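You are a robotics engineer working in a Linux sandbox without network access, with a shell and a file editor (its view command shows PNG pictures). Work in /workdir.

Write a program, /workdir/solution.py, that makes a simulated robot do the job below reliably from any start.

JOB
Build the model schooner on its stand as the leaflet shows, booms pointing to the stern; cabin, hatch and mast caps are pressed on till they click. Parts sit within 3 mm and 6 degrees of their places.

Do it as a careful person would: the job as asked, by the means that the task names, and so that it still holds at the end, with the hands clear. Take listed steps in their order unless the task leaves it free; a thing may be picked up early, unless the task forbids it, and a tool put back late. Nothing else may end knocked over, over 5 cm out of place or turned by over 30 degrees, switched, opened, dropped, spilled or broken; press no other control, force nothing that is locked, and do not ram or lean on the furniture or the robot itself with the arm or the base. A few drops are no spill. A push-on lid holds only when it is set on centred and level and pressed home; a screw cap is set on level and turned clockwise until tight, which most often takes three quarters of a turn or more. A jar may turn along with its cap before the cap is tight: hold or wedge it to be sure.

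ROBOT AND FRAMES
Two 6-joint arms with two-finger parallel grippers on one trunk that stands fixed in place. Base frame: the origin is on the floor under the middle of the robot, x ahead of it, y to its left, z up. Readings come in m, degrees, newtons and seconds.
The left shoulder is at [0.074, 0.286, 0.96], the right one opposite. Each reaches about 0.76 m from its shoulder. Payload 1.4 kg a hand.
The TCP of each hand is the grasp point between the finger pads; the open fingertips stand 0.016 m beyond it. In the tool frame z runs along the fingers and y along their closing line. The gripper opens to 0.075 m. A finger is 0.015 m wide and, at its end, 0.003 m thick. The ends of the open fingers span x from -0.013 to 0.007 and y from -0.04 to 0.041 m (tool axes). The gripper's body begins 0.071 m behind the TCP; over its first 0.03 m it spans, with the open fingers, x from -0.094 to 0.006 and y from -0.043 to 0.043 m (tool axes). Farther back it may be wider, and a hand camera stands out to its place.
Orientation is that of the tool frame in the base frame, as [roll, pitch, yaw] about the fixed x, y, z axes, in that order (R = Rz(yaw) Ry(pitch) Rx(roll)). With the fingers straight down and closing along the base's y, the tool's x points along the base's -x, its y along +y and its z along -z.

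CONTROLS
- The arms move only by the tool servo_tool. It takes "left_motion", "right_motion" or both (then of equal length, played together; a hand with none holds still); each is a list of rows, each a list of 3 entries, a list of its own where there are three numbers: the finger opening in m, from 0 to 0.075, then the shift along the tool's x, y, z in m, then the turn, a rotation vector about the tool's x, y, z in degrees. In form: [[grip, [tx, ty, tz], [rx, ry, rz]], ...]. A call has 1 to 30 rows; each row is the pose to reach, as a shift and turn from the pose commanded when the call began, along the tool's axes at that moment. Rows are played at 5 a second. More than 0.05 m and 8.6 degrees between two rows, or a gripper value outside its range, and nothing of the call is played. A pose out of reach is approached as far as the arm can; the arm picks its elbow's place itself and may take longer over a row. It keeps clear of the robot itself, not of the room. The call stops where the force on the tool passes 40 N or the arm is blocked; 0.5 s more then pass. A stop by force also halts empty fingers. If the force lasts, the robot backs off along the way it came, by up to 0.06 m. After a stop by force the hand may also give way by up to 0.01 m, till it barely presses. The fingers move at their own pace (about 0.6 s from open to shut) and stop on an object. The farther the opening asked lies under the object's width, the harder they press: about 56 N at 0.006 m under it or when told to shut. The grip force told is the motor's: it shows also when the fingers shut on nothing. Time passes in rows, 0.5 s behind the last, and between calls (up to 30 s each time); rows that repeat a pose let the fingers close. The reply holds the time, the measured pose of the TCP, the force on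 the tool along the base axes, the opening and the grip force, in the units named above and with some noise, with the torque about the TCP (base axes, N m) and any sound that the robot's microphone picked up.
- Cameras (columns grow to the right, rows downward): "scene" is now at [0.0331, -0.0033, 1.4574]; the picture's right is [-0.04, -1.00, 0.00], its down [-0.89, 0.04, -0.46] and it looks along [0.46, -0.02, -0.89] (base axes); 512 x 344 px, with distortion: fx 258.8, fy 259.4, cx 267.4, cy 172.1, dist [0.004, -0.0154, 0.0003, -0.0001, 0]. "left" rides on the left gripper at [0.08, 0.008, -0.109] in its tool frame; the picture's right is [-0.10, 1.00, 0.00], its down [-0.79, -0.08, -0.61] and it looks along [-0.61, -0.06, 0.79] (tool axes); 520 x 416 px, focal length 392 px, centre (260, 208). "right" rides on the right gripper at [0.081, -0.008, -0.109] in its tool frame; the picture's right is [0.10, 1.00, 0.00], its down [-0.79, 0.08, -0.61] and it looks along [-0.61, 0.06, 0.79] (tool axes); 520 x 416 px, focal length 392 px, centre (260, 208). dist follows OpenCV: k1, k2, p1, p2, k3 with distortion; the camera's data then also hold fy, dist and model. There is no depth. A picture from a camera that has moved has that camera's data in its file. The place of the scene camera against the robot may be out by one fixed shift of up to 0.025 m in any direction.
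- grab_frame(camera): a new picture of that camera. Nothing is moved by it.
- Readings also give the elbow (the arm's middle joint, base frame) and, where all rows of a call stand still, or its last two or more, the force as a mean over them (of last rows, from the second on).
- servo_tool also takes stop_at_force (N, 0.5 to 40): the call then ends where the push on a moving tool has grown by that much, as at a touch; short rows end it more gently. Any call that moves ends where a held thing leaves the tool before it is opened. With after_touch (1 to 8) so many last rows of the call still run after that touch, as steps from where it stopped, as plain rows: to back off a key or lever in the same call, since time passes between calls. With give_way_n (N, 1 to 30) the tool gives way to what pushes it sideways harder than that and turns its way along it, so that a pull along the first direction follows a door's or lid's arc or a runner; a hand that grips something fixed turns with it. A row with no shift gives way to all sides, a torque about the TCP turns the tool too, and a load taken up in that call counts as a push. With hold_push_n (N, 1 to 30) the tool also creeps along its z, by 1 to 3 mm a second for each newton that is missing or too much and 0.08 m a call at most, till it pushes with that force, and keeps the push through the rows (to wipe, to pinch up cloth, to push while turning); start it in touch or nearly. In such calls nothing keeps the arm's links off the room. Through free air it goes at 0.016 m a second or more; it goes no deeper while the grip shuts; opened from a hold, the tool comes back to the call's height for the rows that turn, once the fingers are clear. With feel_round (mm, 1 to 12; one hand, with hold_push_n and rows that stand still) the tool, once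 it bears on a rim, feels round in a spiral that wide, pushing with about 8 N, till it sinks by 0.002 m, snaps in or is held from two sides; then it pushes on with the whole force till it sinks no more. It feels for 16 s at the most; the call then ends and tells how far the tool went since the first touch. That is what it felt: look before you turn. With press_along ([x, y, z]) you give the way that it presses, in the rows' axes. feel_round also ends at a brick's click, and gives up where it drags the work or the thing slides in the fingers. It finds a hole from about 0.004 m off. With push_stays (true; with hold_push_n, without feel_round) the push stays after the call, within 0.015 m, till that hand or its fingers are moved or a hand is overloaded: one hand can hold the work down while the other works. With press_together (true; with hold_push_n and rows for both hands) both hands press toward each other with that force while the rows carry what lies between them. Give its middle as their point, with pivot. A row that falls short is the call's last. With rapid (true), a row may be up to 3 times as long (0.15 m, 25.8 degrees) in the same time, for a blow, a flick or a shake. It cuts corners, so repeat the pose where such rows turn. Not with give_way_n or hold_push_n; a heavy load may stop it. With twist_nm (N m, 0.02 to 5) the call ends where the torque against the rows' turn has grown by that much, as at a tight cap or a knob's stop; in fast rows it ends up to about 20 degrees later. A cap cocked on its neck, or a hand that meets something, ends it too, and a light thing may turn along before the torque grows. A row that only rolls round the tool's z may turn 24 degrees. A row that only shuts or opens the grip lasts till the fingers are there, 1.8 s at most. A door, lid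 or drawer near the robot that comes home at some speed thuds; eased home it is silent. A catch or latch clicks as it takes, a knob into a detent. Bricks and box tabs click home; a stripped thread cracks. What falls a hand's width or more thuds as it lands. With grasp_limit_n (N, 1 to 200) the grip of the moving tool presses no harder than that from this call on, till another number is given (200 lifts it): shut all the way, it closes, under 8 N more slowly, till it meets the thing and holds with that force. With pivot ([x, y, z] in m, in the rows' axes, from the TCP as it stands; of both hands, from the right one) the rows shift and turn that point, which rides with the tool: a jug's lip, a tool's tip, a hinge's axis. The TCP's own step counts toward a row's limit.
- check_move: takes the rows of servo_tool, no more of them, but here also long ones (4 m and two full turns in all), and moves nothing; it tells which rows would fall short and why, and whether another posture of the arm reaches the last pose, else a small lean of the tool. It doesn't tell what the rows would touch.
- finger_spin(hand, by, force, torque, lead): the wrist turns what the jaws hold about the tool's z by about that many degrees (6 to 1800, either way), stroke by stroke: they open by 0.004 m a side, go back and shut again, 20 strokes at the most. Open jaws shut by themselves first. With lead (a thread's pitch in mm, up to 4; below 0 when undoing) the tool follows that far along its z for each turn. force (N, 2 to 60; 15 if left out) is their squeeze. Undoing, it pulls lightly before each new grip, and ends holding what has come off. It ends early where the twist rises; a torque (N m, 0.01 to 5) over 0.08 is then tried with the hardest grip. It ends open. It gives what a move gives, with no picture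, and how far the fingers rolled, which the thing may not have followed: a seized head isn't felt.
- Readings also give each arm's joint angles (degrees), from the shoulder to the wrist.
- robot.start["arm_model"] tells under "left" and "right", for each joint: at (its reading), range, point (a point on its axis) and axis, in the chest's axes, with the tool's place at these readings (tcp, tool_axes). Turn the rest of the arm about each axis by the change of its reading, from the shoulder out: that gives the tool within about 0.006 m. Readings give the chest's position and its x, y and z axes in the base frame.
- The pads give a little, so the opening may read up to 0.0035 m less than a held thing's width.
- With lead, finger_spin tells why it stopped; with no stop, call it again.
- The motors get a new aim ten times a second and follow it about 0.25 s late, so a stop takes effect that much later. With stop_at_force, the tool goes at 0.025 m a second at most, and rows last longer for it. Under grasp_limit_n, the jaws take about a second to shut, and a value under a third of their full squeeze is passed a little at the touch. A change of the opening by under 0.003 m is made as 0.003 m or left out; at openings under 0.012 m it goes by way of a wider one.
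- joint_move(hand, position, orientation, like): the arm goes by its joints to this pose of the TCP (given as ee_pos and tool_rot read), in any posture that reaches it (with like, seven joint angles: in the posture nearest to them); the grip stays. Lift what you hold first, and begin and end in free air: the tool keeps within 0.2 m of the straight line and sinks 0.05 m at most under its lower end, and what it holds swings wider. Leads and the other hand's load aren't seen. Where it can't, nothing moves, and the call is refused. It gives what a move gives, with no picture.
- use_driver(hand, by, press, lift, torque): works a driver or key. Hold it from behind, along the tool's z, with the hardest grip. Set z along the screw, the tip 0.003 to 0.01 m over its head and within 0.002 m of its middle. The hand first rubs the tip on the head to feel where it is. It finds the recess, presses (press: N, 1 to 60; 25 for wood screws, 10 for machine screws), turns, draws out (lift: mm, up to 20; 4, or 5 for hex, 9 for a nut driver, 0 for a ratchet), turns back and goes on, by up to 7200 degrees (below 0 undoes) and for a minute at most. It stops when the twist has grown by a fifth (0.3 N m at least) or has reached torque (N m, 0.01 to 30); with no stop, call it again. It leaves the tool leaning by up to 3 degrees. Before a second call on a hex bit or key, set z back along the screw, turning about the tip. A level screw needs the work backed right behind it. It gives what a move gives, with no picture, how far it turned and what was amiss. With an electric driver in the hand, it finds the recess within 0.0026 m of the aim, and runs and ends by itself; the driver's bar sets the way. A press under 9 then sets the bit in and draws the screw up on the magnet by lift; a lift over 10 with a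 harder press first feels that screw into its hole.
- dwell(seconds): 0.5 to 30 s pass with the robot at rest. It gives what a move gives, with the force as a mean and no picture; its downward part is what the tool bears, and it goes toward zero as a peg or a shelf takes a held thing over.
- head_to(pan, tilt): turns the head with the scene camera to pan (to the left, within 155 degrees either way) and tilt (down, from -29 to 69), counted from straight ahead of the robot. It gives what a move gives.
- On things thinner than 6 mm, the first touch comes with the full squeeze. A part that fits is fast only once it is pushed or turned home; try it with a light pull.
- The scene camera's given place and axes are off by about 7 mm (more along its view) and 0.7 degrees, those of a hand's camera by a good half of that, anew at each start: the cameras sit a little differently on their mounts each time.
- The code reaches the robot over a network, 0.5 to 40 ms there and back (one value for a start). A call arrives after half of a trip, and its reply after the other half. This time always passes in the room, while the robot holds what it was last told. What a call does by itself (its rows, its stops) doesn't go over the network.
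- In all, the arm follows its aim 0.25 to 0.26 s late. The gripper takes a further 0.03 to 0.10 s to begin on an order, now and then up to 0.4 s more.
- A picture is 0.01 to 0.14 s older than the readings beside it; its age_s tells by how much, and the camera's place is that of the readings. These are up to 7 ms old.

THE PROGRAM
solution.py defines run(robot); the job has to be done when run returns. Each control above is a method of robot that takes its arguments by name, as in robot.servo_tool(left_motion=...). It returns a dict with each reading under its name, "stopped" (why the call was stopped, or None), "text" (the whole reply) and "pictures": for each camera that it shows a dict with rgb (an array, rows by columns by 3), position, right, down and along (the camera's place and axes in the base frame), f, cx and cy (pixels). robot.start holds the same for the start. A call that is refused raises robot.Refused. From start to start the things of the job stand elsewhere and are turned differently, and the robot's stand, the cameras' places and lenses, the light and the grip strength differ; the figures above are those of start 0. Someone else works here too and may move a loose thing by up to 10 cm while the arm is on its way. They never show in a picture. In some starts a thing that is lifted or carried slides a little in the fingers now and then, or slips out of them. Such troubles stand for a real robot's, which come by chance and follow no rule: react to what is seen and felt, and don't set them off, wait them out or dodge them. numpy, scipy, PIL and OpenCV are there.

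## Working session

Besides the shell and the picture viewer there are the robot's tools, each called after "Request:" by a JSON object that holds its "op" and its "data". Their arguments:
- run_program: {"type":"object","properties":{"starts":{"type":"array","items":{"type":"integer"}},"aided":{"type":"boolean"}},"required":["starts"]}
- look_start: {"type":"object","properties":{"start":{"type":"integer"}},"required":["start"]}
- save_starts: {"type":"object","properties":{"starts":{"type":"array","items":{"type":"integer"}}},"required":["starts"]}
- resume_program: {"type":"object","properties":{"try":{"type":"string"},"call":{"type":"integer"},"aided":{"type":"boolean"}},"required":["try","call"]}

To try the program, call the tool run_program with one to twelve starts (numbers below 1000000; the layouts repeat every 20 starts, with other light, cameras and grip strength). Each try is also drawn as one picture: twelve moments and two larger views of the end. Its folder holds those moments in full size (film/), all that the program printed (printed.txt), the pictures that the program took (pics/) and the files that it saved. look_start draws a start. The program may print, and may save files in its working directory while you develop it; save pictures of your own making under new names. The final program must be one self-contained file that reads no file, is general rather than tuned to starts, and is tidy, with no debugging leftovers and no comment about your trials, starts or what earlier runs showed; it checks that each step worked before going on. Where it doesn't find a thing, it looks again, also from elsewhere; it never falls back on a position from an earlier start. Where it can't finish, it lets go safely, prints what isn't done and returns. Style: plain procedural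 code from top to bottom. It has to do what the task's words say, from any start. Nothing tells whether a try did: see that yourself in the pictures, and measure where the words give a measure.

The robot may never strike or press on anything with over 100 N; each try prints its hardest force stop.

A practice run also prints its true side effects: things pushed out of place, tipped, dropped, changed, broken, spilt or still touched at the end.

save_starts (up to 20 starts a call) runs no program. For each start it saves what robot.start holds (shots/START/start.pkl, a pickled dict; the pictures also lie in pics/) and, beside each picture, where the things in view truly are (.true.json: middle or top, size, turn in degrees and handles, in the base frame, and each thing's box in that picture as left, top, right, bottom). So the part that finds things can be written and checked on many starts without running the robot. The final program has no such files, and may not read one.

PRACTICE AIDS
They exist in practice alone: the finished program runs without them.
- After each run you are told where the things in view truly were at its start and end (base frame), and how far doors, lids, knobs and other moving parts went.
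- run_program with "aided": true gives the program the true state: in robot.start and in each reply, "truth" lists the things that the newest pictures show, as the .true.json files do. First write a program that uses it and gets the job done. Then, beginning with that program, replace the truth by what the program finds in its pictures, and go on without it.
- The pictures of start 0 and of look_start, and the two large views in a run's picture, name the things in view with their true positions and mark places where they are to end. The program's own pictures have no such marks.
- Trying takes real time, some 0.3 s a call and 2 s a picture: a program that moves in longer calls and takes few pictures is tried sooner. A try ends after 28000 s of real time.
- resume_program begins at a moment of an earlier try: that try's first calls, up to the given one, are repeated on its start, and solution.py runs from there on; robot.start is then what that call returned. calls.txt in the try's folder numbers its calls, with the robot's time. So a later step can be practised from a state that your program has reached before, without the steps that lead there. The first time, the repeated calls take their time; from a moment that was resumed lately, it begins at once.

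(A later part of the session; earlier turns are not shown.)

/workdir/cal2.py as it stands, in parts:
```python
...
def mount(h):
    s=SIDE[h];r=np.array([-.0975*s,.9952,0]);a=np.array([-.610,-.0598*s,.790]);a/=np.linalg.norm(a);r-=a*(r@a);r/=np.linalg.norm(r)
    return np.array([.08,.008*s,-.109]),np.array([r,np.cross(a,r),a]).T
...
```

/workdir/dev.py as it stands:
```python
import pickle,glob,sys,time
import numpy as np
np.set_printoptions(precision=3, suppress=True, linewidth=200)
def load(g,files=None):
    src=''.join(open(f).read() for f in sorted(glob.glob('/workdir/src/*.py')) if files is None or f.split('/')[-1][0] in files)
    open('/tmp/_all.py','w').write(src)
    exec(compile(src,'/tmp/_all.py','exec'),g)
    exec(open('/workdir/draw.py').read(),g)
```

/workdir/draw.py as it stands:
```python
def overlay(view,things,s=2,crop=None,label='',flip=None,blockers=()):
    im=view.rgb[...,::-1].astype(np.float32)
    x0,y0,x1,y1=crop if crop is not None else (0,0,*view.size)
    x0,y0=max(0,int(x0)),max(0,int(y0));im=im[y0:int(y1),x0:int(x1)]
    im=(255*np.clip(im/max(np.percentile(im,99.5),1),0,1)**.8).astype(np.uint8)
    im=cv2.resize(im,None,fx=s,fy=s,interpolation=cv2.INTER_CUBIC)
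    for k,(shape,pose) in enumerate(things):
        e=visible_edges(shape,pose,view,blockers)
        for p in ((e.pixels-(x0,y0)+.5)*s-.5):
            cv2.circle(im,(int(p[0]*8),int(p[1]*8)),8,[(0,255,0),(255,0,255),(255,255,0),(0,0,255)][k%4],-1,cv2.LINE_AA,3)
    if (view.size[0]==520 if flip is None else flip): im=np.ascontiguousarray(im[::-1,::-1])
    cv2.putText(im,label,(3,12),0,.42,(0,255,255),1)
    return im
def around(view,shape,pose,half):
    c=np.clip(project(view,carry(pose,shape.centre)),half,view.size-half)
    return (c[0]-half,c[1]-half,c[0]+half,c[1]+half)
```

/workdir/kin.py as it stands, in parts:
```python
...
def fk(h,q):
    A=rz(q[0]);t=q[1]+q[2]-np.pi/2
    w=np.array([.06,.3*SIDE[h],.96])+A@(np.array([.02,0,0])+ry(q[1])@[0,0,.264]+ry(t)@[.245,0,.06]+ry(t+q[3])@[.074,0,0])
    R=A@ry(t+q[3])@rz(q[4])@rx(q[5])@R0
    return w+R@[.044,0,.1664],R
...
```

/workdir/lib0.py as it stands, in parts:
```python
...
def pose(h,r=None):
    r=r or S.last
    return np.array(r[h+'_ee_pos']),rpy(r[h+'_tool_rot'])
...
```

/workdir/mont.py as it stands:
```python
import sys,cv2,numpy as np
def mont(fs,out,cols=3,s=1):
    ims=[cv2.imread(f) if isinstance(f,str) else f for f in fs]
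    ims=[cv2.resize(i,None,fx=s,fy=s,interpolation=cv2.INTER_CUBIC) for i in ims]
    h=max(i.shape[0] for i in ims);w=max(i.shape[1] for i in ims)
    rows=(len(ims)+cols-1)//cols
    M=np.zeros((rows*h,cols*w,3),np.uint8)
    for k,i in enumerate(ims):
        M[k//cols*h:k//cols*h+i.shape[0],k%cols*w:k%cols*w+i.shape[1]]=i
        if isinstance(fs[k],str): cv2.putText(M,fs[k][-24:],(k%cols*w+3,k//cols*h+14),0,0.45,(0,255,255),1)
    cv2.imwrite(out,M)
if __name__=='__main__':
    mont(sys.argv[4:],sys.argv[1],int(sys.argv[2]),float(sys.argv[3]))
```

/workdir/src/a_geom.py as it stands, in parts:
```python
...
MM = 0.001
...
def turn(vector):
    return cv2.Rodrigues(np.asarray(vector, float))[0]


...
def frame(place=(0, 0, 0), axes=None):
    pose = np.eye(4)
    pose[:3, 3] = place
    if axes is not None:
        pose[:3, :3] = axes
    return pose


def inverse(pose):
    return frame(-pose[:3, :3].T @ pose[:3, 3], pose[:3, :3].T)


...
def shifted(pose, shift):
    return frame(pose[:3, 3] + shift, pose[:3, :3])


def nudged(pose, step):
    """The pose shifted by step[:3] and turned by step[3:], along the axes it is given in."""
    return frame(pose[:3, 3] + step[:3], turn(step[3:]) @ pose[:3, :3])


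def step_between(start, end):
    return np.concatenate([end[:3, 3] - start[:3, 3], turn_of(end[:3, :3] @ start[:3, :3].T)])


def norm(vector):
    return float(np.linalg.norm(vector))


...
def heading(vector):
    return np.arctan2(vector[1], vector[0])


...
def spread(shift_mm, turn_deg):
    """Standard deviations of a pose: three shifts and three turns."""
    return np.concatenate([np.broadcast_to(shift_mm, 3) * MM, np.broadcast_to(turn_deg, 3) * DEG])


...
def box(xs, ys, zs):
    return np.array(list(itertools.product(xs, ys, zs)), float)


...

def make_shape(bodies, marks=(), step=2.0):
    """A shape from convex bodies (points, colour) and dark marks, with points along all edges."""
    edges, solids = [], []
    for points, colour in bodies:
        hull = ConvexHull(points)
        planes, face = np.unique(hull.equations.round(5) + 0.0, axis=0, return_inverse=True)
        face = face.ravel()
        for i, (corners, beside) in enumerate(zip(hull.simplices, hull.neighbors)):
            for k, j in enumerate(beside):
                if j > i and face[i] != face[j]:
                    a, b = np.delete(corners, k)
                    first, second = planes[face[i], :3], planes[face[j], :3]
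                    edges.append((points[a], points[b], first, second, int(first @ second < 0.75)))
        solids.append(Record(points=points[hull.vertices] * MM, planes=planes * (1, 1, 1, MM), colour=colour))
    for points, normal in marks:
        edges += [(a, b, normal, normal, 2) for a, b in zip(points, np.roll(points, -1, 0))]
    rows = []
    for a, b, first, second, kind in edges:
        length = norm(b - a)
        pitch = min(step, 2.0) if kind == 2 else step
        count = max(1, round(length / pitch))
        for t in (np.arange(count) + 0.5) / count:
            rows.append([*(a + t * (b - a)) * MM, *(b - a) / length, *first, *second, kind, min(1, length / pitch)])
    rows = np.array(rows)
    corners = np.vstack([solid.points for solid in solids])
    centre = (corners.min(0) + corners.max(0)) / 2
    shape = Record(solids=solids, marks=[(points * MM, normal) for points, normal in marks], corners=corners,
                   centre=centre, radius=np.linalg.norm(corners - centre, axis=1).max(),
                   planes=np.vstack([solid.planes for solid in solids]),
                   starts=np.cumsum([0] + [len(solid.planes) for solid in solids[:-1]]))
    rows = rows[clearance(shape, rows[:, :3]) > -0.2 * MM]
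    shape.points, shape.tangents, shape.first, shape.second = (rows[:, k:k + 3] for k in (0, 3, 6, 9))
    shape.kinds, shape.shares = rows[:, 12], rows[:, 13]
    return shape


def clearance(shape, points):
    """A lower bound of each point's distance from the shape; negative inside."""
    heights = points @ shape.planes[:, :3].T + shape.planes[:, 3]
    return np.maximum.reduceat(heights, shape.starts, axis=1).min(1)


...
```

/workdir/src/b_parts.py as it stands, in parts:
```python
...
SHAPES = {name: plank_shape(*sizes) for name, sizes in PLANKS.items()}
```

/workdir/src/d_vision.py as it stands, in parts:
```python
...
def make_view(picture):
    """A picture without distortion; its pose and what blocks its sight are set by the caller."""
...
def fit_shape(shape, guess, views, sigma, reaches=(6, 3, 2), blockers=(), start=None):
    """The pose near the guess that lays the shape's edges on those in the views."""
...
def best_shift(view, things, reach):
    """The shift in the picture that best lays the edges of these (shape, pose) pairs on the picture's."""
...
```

View /workdir/v/a.png

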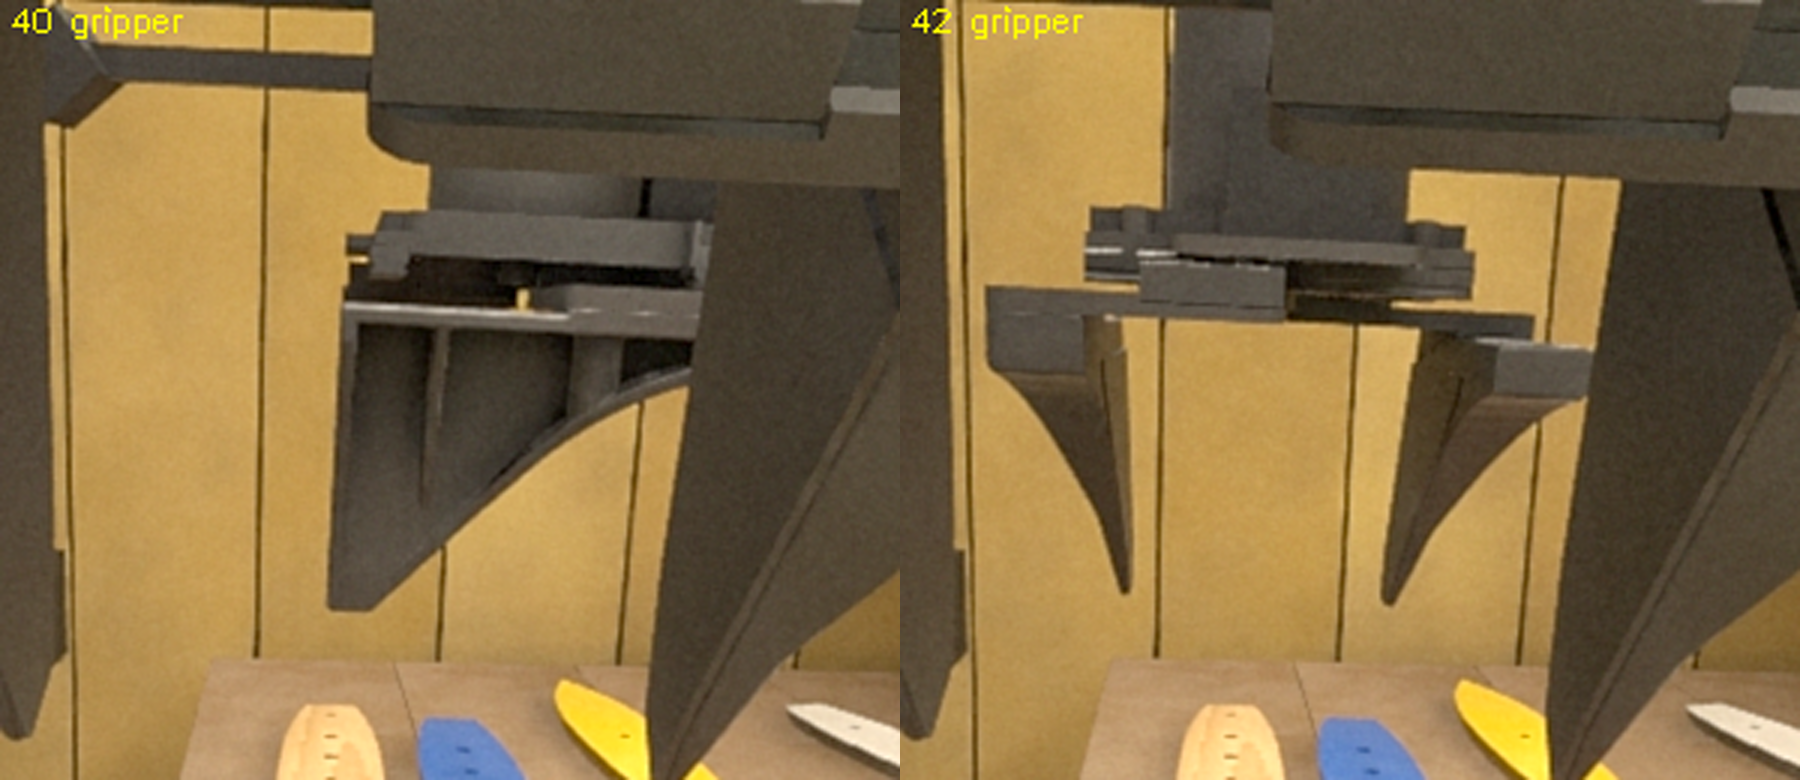

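```bash
cd /workdir; cat >> src/b_parts.py <<'E'
def finger_shape(side, p=(7, -5, 2.2, -13, -35, 6.7, -47, 22.5, 1.5)):
    front, heel, tip, knee_z, knee_x, knee, root_z, root, relief = p
    sections = [box((heel, front), (0, tip), (16,)), box((knee_x, front), (0, knee), (knee_z,)),
                box((-74, front), (relief, root), (root_z,)), box((-94, front), (relief, root + 0.5), (-70,))]
    return make_shape([(np.vstack(pair) * (1, side, 1), (50, 50, 50)) for pair in zip(sections, sections[1:])], step=2.5)


FINGERS = {side: finger_shape(side) for side in (1, -1)}
PALM = make_shape([(box((-94, 9), (-45, 45), (-100, -62)), (50, 50, 50))], step=50)


def gripper(tool, opening):
    """The bodies of a hand, as (shape, pose) pairs."""
    return [(FINGERS[side], tool @ frame(Y * side * opening / 2)) for side in (1, -1)] + [(PALM, tool)]


E
cat > fitg.py <<'E'
import dev;dev.load(globals());from dev import *
from mont import mont
from cal2 import mount
def search(f,p,steps,rounds=3,free=None):
    p=np.array(p,float);best=f(p);steps=np.broadcast_to(steps,p.shape).astype(float)
    for r in range(rounds):
        for i in (free or range(len(p))):
            for s in (1,-1):
                moved=False
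                while True:
                    q=p.copy();q[i]+=s*steps[i];v=f(q)
                    if v>best+1e-4: best,p,moved=v,q,True
                    else: break
                if moved: break
        print(r,round(best,3),p.round(2).tolist(),flush=True);steps=steps/2
    return p
if __name__=='__main__':
    L=pickle.load(open('runs/006_start17/log.pkl','rb'))
    V={h:[] for h in('left','right')}
    for l in L:
        if l['name']=='grip':
            h=l['cam'];v=make_view(l['pic']);v.w=l['state'][h+'_width'];V[h].append(v)
    T={}
    def f(p,show=False):
        s=0;ims=[]
        F={k:finger_shape(k,p) for k in(1,-1)}
        for h in V:
            vs=[];cam=frame(*mount(h))
            if h not in T: T[h]=frame((0,-.004 if h=='left' else 0,0))
            # both fingers through mirrored shapes: fit pose on the joined shape per opening
            I=0;pl=0
            for v in V[h][::2]:
                v.pose=cam;v.blockers=[(PALM,np.eye(4))]
                sh=make_shape([(so.points/MM+Y*k*v.w/2/MM,0) for k in F for so in F[k].solids[:2]],step=2.5)
                r=fit_shape(sh,np.eye(4),[v],spread(5,.5),(8,4,2) if show else (2,),start=T[h])
                d=step_between(T[h],r.pose);I=I+r.information;pl=pl+r.pull+r.information@d
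                vs.append((v,sh))
            P=np.diag(spread(5,.5)**-2);T2=nudged(T[h],np.linalg.solve(I+P,pl+P@step_between(T[h],np.eye(4))))
            if show:T[h]=T2;print(h,step_between(np.eye(4),T2)/spread(1,1))
            for v,sh in vs:
                s+=fit_shape(sh,T2,[v],spread(.01,.001),(2,)).support/6
                ims.append(overlay(v,[(sh,T2)],1.5,(0,130,520,416)))
        if show:mont(ims[:2]+ims[3:5],'v/a.png',2)
        return s
    p=(7, -5, 2.2, -13, -35, 6.7, -47, 22.5, 1.5)
    for k in range(2):
        f(p,True);f(p,True);p=search(f,p,[1,1,.4,2,2,.5,2,1,.5],2,free=[1,2,3,4,5,7,8])
    f(p,True)
E
time python3 fitg.py
```

```text
left [ 0.7582 -3.7976 -1.64   -0.1957  0.2013  0.2903]
right [ 1.0927 -1.3552 -2.988   0.2597  0.7229 -0.1557]
left [ 0.7482 -3.7375 -2.2204 -0.1987 -0.2476  0.2895]
right [ 1.1215 -1.4911 -3.9827  0.1087 -0.1857 -0.1835]
0 0.27 [7.0, -5.0, 1.4, -11.0, -27.0, 6.7, -47.0, 22.5, 0.5]
1 0.299 [7.0, -5.5, 1.8, -11.0, -26.0, 6.95, -47.0, 22.0, 0.5]
left [ 0.2045 -3.851  -1.5301 -0.3983 -0.3929  0.0385]
right [ 0.6812 -1.3927 -3.4344  0.3731  0.2028 -0.0655]
left [ 0.2006 -3.8554 -1.5172 -0.4005 -0.3944  0.0316]
right [ 0.6751 -1.4019 -3.4117  0.3588  0.212  -0.0949]
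0 0.356 [7.0, -4.5, 2.6, -11.0, -26.0, 7.45, -47.0, 22.0, 1.0]
1 0.369 [7.0, -3.5, 2.6, -11.0, -24.0, 7.2, -47.0, 22.0, 0.75]
left [-0.6477 -3.9345 -0.7279 -0.4436 -1.0303 -0.0264]
right [-0.1174 -1.385  -2.7317  0.3617 -0.3821 -0.1105]
real	0m7.334s
user	0m7.459s
sys	0m0.275s
```

View /workdir/v/a.png

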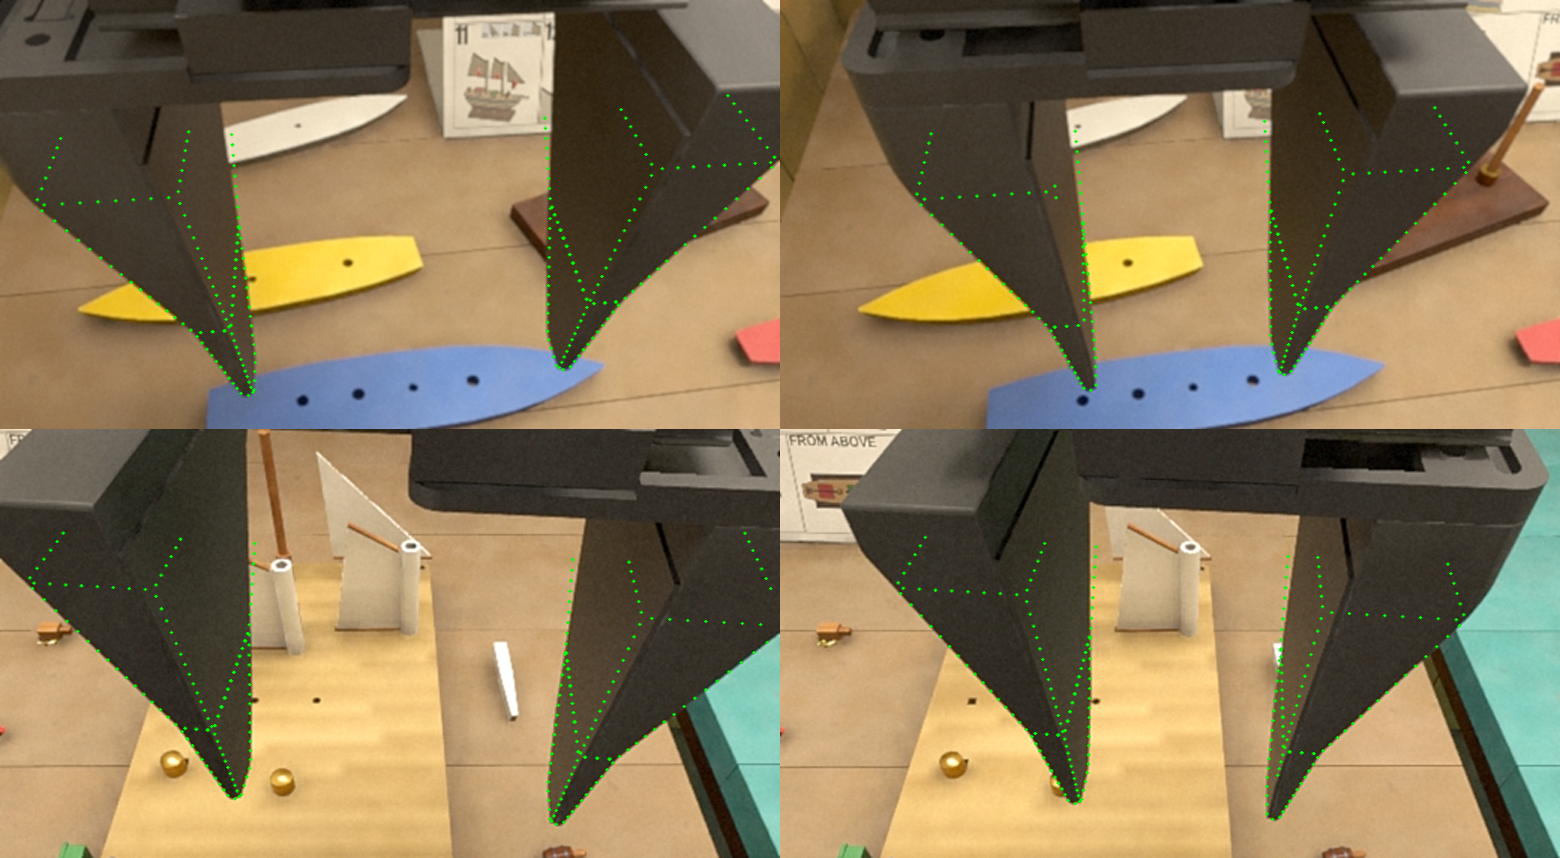

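```bash
cd /workdir; python3 - <<'E'
s=open('src/a_geom.py').read()
s=s.replace("edges.append((points[a], points[b], first, second, int(first @ second < 0.75)))","edges.append((points[a], points[b], first, second, int(creases and first @ second < 0.75), len(solids)))")
s=s.replace("edges += [(a, b, normal, normal, 2) for","edges += [(a, b, normal, normal, 2, -1) for")
s=s.replace("for a, b, first, second, kind in edges:","for a, b, first, second, kind, owner in edges:")
s=s.replace("*second, kind, min(1, length / pitch)])","*second, kind, min(1, length / pitch), owner])")
s=s.replace("def make_shape(bodies, marks=(), step=2.0):","def make_shape(bodies, marks=(), step=2.0, creases=True):")
s=s.replace("""    rows = rows[clearance(shape, rows[:, :3]) > -0.2 * MM]
""","""    heights = np.maximum.reduceat(rows[:, :3] @ shape.planes[:, :3].T + shape.planes[:, 3], shape.starts, axis=1)
    owners = rows[:, 14].astype(int)
    alike = np.array([[i != j and a.colour == b.colour for j, b in enumerate(solids)] for i, a in enumerate(solids)])
    seams = ((heights < 0.05 * MM) & alike[owners]).any(1) & (owners >= 0)
    rows = rows[(heights.min(1) > -0.2 * MM) & ~seams]
""")
s=s.replace("shape.kinds, shape.shares = rows[:, 12], rows[:, 13]","shape.kinds, shape.shares, shape.owners = rows[:, 12], rows[:, 13], rows[:, 14].astype(int)")
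open('src/a_geom.py','w').write(s)
s=open('src/b_parts.py').read()
a=s.index('def finger_shape');b=s.index('FINGERS =')
s=s[:a]+'''def finger_bodies(side, opening=0.0, p=(7, -5, 2.4, -12, -32, 7.2, -47, 22.3, 3, 2, -70, 0)):
    front, heel, tip, knee_z, knee_x, knee, root_z, root, relief, back, root_x, kr = p
    sections = [box((heel, front), (0, tip), (16,)), np.vstack([box((front,), (0, knee), (knee_z,)), box((knee_x,), (kr, knee), (knee_z,))]),
                np.vstack([box((front,), (relief, root), (root_z,)), box((root_x,), (back, root), (root_z,))]),
                box((-94, front), (back, root + 1.5), (-64,))]
    return [((np.vstack(pair) + Y * opening / 2) * (1, side, 1), (50, 50, 50)) for pair in zip(sections, sections[1:])]


'''+s[b:].replace("finger_shape(side)","make_shape(finger_bodies(side), step=50)")
open('src/b_parts.py','w').write(s)
s=open('fitg.py').read()
s=s.replace("        F={k:finger_shape(k,p) for k in(1,-1)}\n","")
s=s.replace("sh=make_shape([(so.points/MM+Y*k*v.w/2/MM,0) for k in F for so in F[k].solids[:2]],step=2.5)","sh=make_shape(finger_bodies(1,v.w/MM,p)[:2]+finger_bodies(-1,v.w/MM,p)[:2],step=2,creases=False)")
s=s.replace("p=(7, -5, 2.2, -13, -35, 6.7, -47, 22.5, 1.5)","p=(7, -5, 2.4, -12, -32, 7.2, -47, 22.3, 3, 2, -70, 0)").replace("[1,1,.4,2,2,.5,2,1,.5],2,free=[1,2,3,4,5,7,8]","[1,1,.3,1,2,.4,2,.6,.5,.5,3,.3],2,free=[2,3,5,7,9,11]").replace("for k in range(2):","for k in range(3):").replace("V[h][::2]","V[h][:5:2]")
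open('fitg.py','w').write(s)
E
time python3 fitg.py
```

```text
left [ 0.0864 -3.8591 -1.8607 -0.3223 -0.566   0.1698]
right [ 0.4902 -1.3824 -3.5081  0.2625  0.0421 -0.2144]
left [ 0.0696 -3.8758 -1.8113 -0.3478 -0.5648  0.1229]
right [ 0.6421 -1.4141 -4.0011  0.2833 -0.0383 -0.1831]
0 0.516 [7.0, -5.0, 2.1, -11.0, -32.0, 7.2, -47.0, 22.9, 3.0, 2.0, -70.0, 1.2]
1 0.576 [7.0, -5.0, 2.4, -10.5, -32.0, 7.4, -47.0, 22.6, 3.0, 2.75, -70.0, 1.5]
left [-0.6052 -3.9476 -1.3987 -0.4018 -0.5543  0.1082]
right [-0.1275 -1.3549 -3.2271  0.3576  0.0939 -0.1394]
left [-0.5992 -3.9441 -1.4161 -0.3991 -0.5572  0.1127]
right [-0.1311 -1.3554 -3.2339  0.3526  0.0833 -0.1439]
0 0.645 [7.0, -5.0, 2.7, -10.5, -32.0, 7.4, -47.0, 22.6, 3.0, 5.25, -70.0, 1.2]
1 0.655 [7.0, -5.0, 2.7, -11.0, -32.0, 7.6, -47.0, 22.6, 3.0, 5.25, -70.0, 1.2]
left [-0.6804 -3.951  -1.6954 -0.3927 -0.875   0.1102]
right [-0.2318 -1.353  -3.4216  0.344  -0.2067 -0.1624]
left [-0.6785 -3.952  -1.7048 -0.392  -0.8783  0.1083]
right [-0.2304 -1.3501 -3.4201  0.3439 -0.2034 -0.1585]
0 0.651 [7.0, -5.0, 2.7, -11.0, -32.0, 7.6, -47.0, 22.6, 3.0, 5.75, -70.0, 1.2]
1 0.652 [7.0, -5.0, 2.7, -11.0, -32.0, 7.6, -47.0, 22.6, 3.0, 6.0, -70.0, 1.2]
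left [-0.71   -3.9547 -1.5893 -0.3966 -0.8471  0.1116]
right [-0.2376 -1.3568 -3.4035  0.3456 -0.1953 -0.1693]
real	0m8.913s
user	0m9.072s
sys	0m0.272s
```

View /workdir/v/a.png

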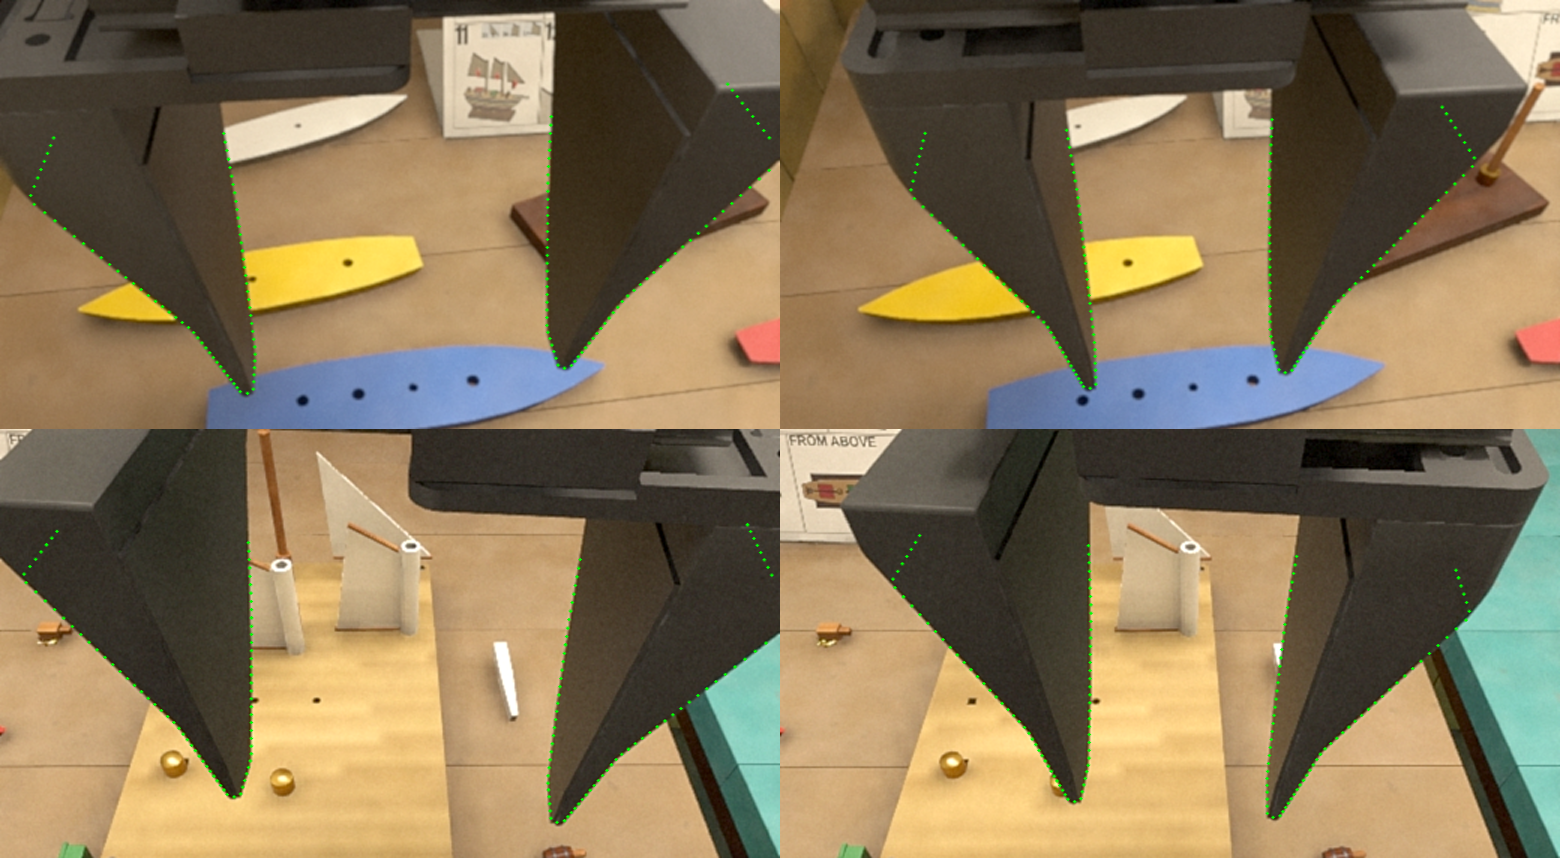

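```bash
cd /workdir; python3 - <<'E'
s=open('src/b_parts.py').read()
a=s.index('def finger_bodies');b=s.index('FINGERS =')
s=s[:a]+'''def finger_bodies(side, opening=0.0):
    levels = [(16, -5, 0, 0, 2.7), (-11, -32, 0, 1.2, 7.6), (-47, -70, 3, 6, 22.6), (-64, -94, 4, 6, 25)]
    sections = [np.array([(7, front, z), (7, outer, z), (heel, back, z), (heel, outer, z)]) + Y * opening / 2
                for z, heel, front, back, outer in levels]
    return [(np.vstack(pair) * (1, side, 1), (50, 50, 50)) for pair in zip(sections, sections[1:])]


'''+s[b:]
open('src/b_parts.py','w').write(s)
E
cat > t1.py <<'E'
import dev;dev.load(globals());from dev import *
from cal2 import mount
sh=make_shape(finger_bodies(1,75)+finger_bodies(-1,75),step=2,creases=False)
sh.shares=sh.shares*(sh.points[:,2]>-.044)
for h in('left','right'):
    o=[]
    for s in range(20):
        d=pickle.load(open(f'shots/{s}/start.pkl','rb'));v=make_view(d['pictures'][h])
        tool=frame(d[h+'_ee_pos'],Rotation.from_euler('xyz',d[h+'_tool_rot'],degrees=True).as_matrix())
        given=inverse(tool)@v.pose
        v.pose=frame(*mount(h));v.blockers=[(PALM,np.eye(4))]
        sft,sc=best_shift(v,[(sh,np.eye(4))],30)
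        T=frame(v.pose[:3,:3]@np.r_[sft*.14/v.focal,0])
        r=fit_shape(sh,np.eye(4),[v],spread(5,.5),(10,6,3,2,2),start=T)
        cam=inverse(r.pose)@v.pose
        o.append(np.r_[step_between(v.pose,cam)/spread(1,1),r.support,step_between(v.pose,given)/spread(1,1)])
    o=np.array(o);print(o[:7].round(2));print(o.mean(0).round(2),o.std(0).round(2),o[:,6].min())
print(np.sqrt(np.diag(np.linalg.inv(r.information+np.diag(spread(5,.5)**-2))))/spread(1,1))
E
python3 t1.py
cat > t2.py <<'E'
import dev;dev.load(globals());from dev import *
from mont import mont
import kin,cal2
from scipy.optimize import least_squares
L=[l for l in pickle.load(open('runs/005_start1/log.pkl','rb')) if l['name']=='cal'][1:]
D=pickle.load(open('v/D.pkl','rb'));x,XX,obs=pickle.load(open('v/fit.pkl','rb'));h='left';mc,mR=cal2.mount(h)
def cam(d,x):
    q=d['q']+x[:6]+x[6:12]*d['tau']+x[12:18]*d['dir']+x[24:30]*np.tanh(d['tau']/.03)
    p,R=kin.fk(h,q);return frame(p,R),frame(p+R@(mc+x[18:21]),R@mR@turn(x[21:24]))
W={n:frame(np.r_[XX[b,:2],.74],turn(Z*heading(XX[b]-XX[a]))) for n,a,b in(('deck',9,11),('blue plank',0,2),('yellow plank',4,5),('white plank',6,7))}
M=[];ims=[];t0=time.time()
for i,(d,l) in enumerate(zip(D,L)):
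    v=make_view(l['pic']);tool,v.pose=cam(d,x);v.blockers=gripper(tool,.075)
    th=[]
    for n in W:
        sft,sc=best_shift(v,[(SHAPES[n],W[n])],16)
        dist=norm(W[n][:3,3]-v.pose[:3,3])
        r=fit_shape(SHAPES[n],W[n],[v],spread(8,2),(5,3,2,2),start=shifted(W[n],v.pose[:3,:3]@np.r_[sft*dist/v.focal,0]))
        if r.count>40 and r.support>.4: M.append((i,n,v.pose,r));th.append((SHAPES[n],r.pose))
    ims.append(overlay(v,th,1.5,label=str([round(m[3].support,2) for m in M if m[0]==i])))
print(time.time()-t0,len(M))
mont(ims[:4],'v/a.png',2)
pickle.dump((M,W),open('v/M.pkl','wb'))
E
python3 t2.py
```

```text
[[ 2.82  3.25  5.89  0.03  0.   -0.34  0.76 -1.11 -1.02 -0.19 -0.08  0.02 -0.01]
 [ 1.58  2.7   1.16 -0.44  0.38 -0.44  0.7  -1.17 -0.88 -0.23 -0.03 -0.04 -0.01]
 [ 0.83 -2.46 -1.07  0.12  0.06 -0.27  0.76 -1.14 -1.24 -0.49 -0.04  0.06 -0.03]
 [ 1.28  1.27  0.83 -0.38  0.06 -0.26  0.74 -1.38 -0.93 -0.34  0.02  0.04 -0.  ]
 [ 0.9  -1.14 -1.73 -0.09  0.14  0.02  0.74 -1.08 -1.02 -0.44  0.11  0.07 -0.02]
 [ 0.92 -2.98  7.38  0.38 -0.12  0.63  0.48 -1.28 -1.02 -0.34 -0.05  0.16 -0.04]
 [-3.3   2.89  2.69 -0.19 -0.08 -0.36  0.74 -1.01 -1.02 -0.29  0.07  0.12  0.04]]
[-0.35 -0.4   1.4  -0.08  0.17 -0.18  0.71 -1.2  -0.95 -0.27 -0.02  0.06 -0.01] [2.46 2.29 3.6  0.3  0.32 0.23 0.09 0.13 0.13 0.12 0.06 0.07 0.04] 0.4128557552475526
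[[-4.14 -3.58 -1.38  0.06  0.49  0.32  0.67 -0.83 -0.96  0.54  0.03  0.   -0.04]
 [ 0.23  0.56 -1.44 -0.03  0.13  0.06  0.75 -1.75 -0.76  0.02 -0.01  0.03  0.01]
 [-0.84  5.07  1.54 -0.01  0.33  0.14  0.77 -1.97 -0.69 -0.14 -0.02  0.15  0.01]
 [ 1.38  0.79 10.91  0.23 -0.35 -0.09  0.78 -2.01 -0.78 -0.11  0.05  0.09  0.1 ]
 [-3.54  1.26  6.67 -0.11  0.17  0.29  0.74 -1.5  -0.65 -0.11  0.17  0.05  0.02]
 [-3.15  0.87  1.97  0.12  0.19  0.06  0.69 -1.91 -1.24  0.13 -0.05  0.16 -0.06]
 [-0.44  0.24  4.18  0.38  0.7   0.47  0.6  -2.04 -0.6  -0.13  0.1   0.11  0.07]]
[-0.24  0.31  1.4   0.07  0.33  0.21  0.7  -1.69 -0.88 -0.02 -0.    0.07  0.01] [3.49 2.33 4.42 0.22 0.31 0.21 0.08 0.38 0.17 0.27 0.06 0.06 0.05] 0.45297953565932686
[0.0835 0.1257 0.1925 0.1596 0.1461 0.2421]
4.054446220397949 114
```

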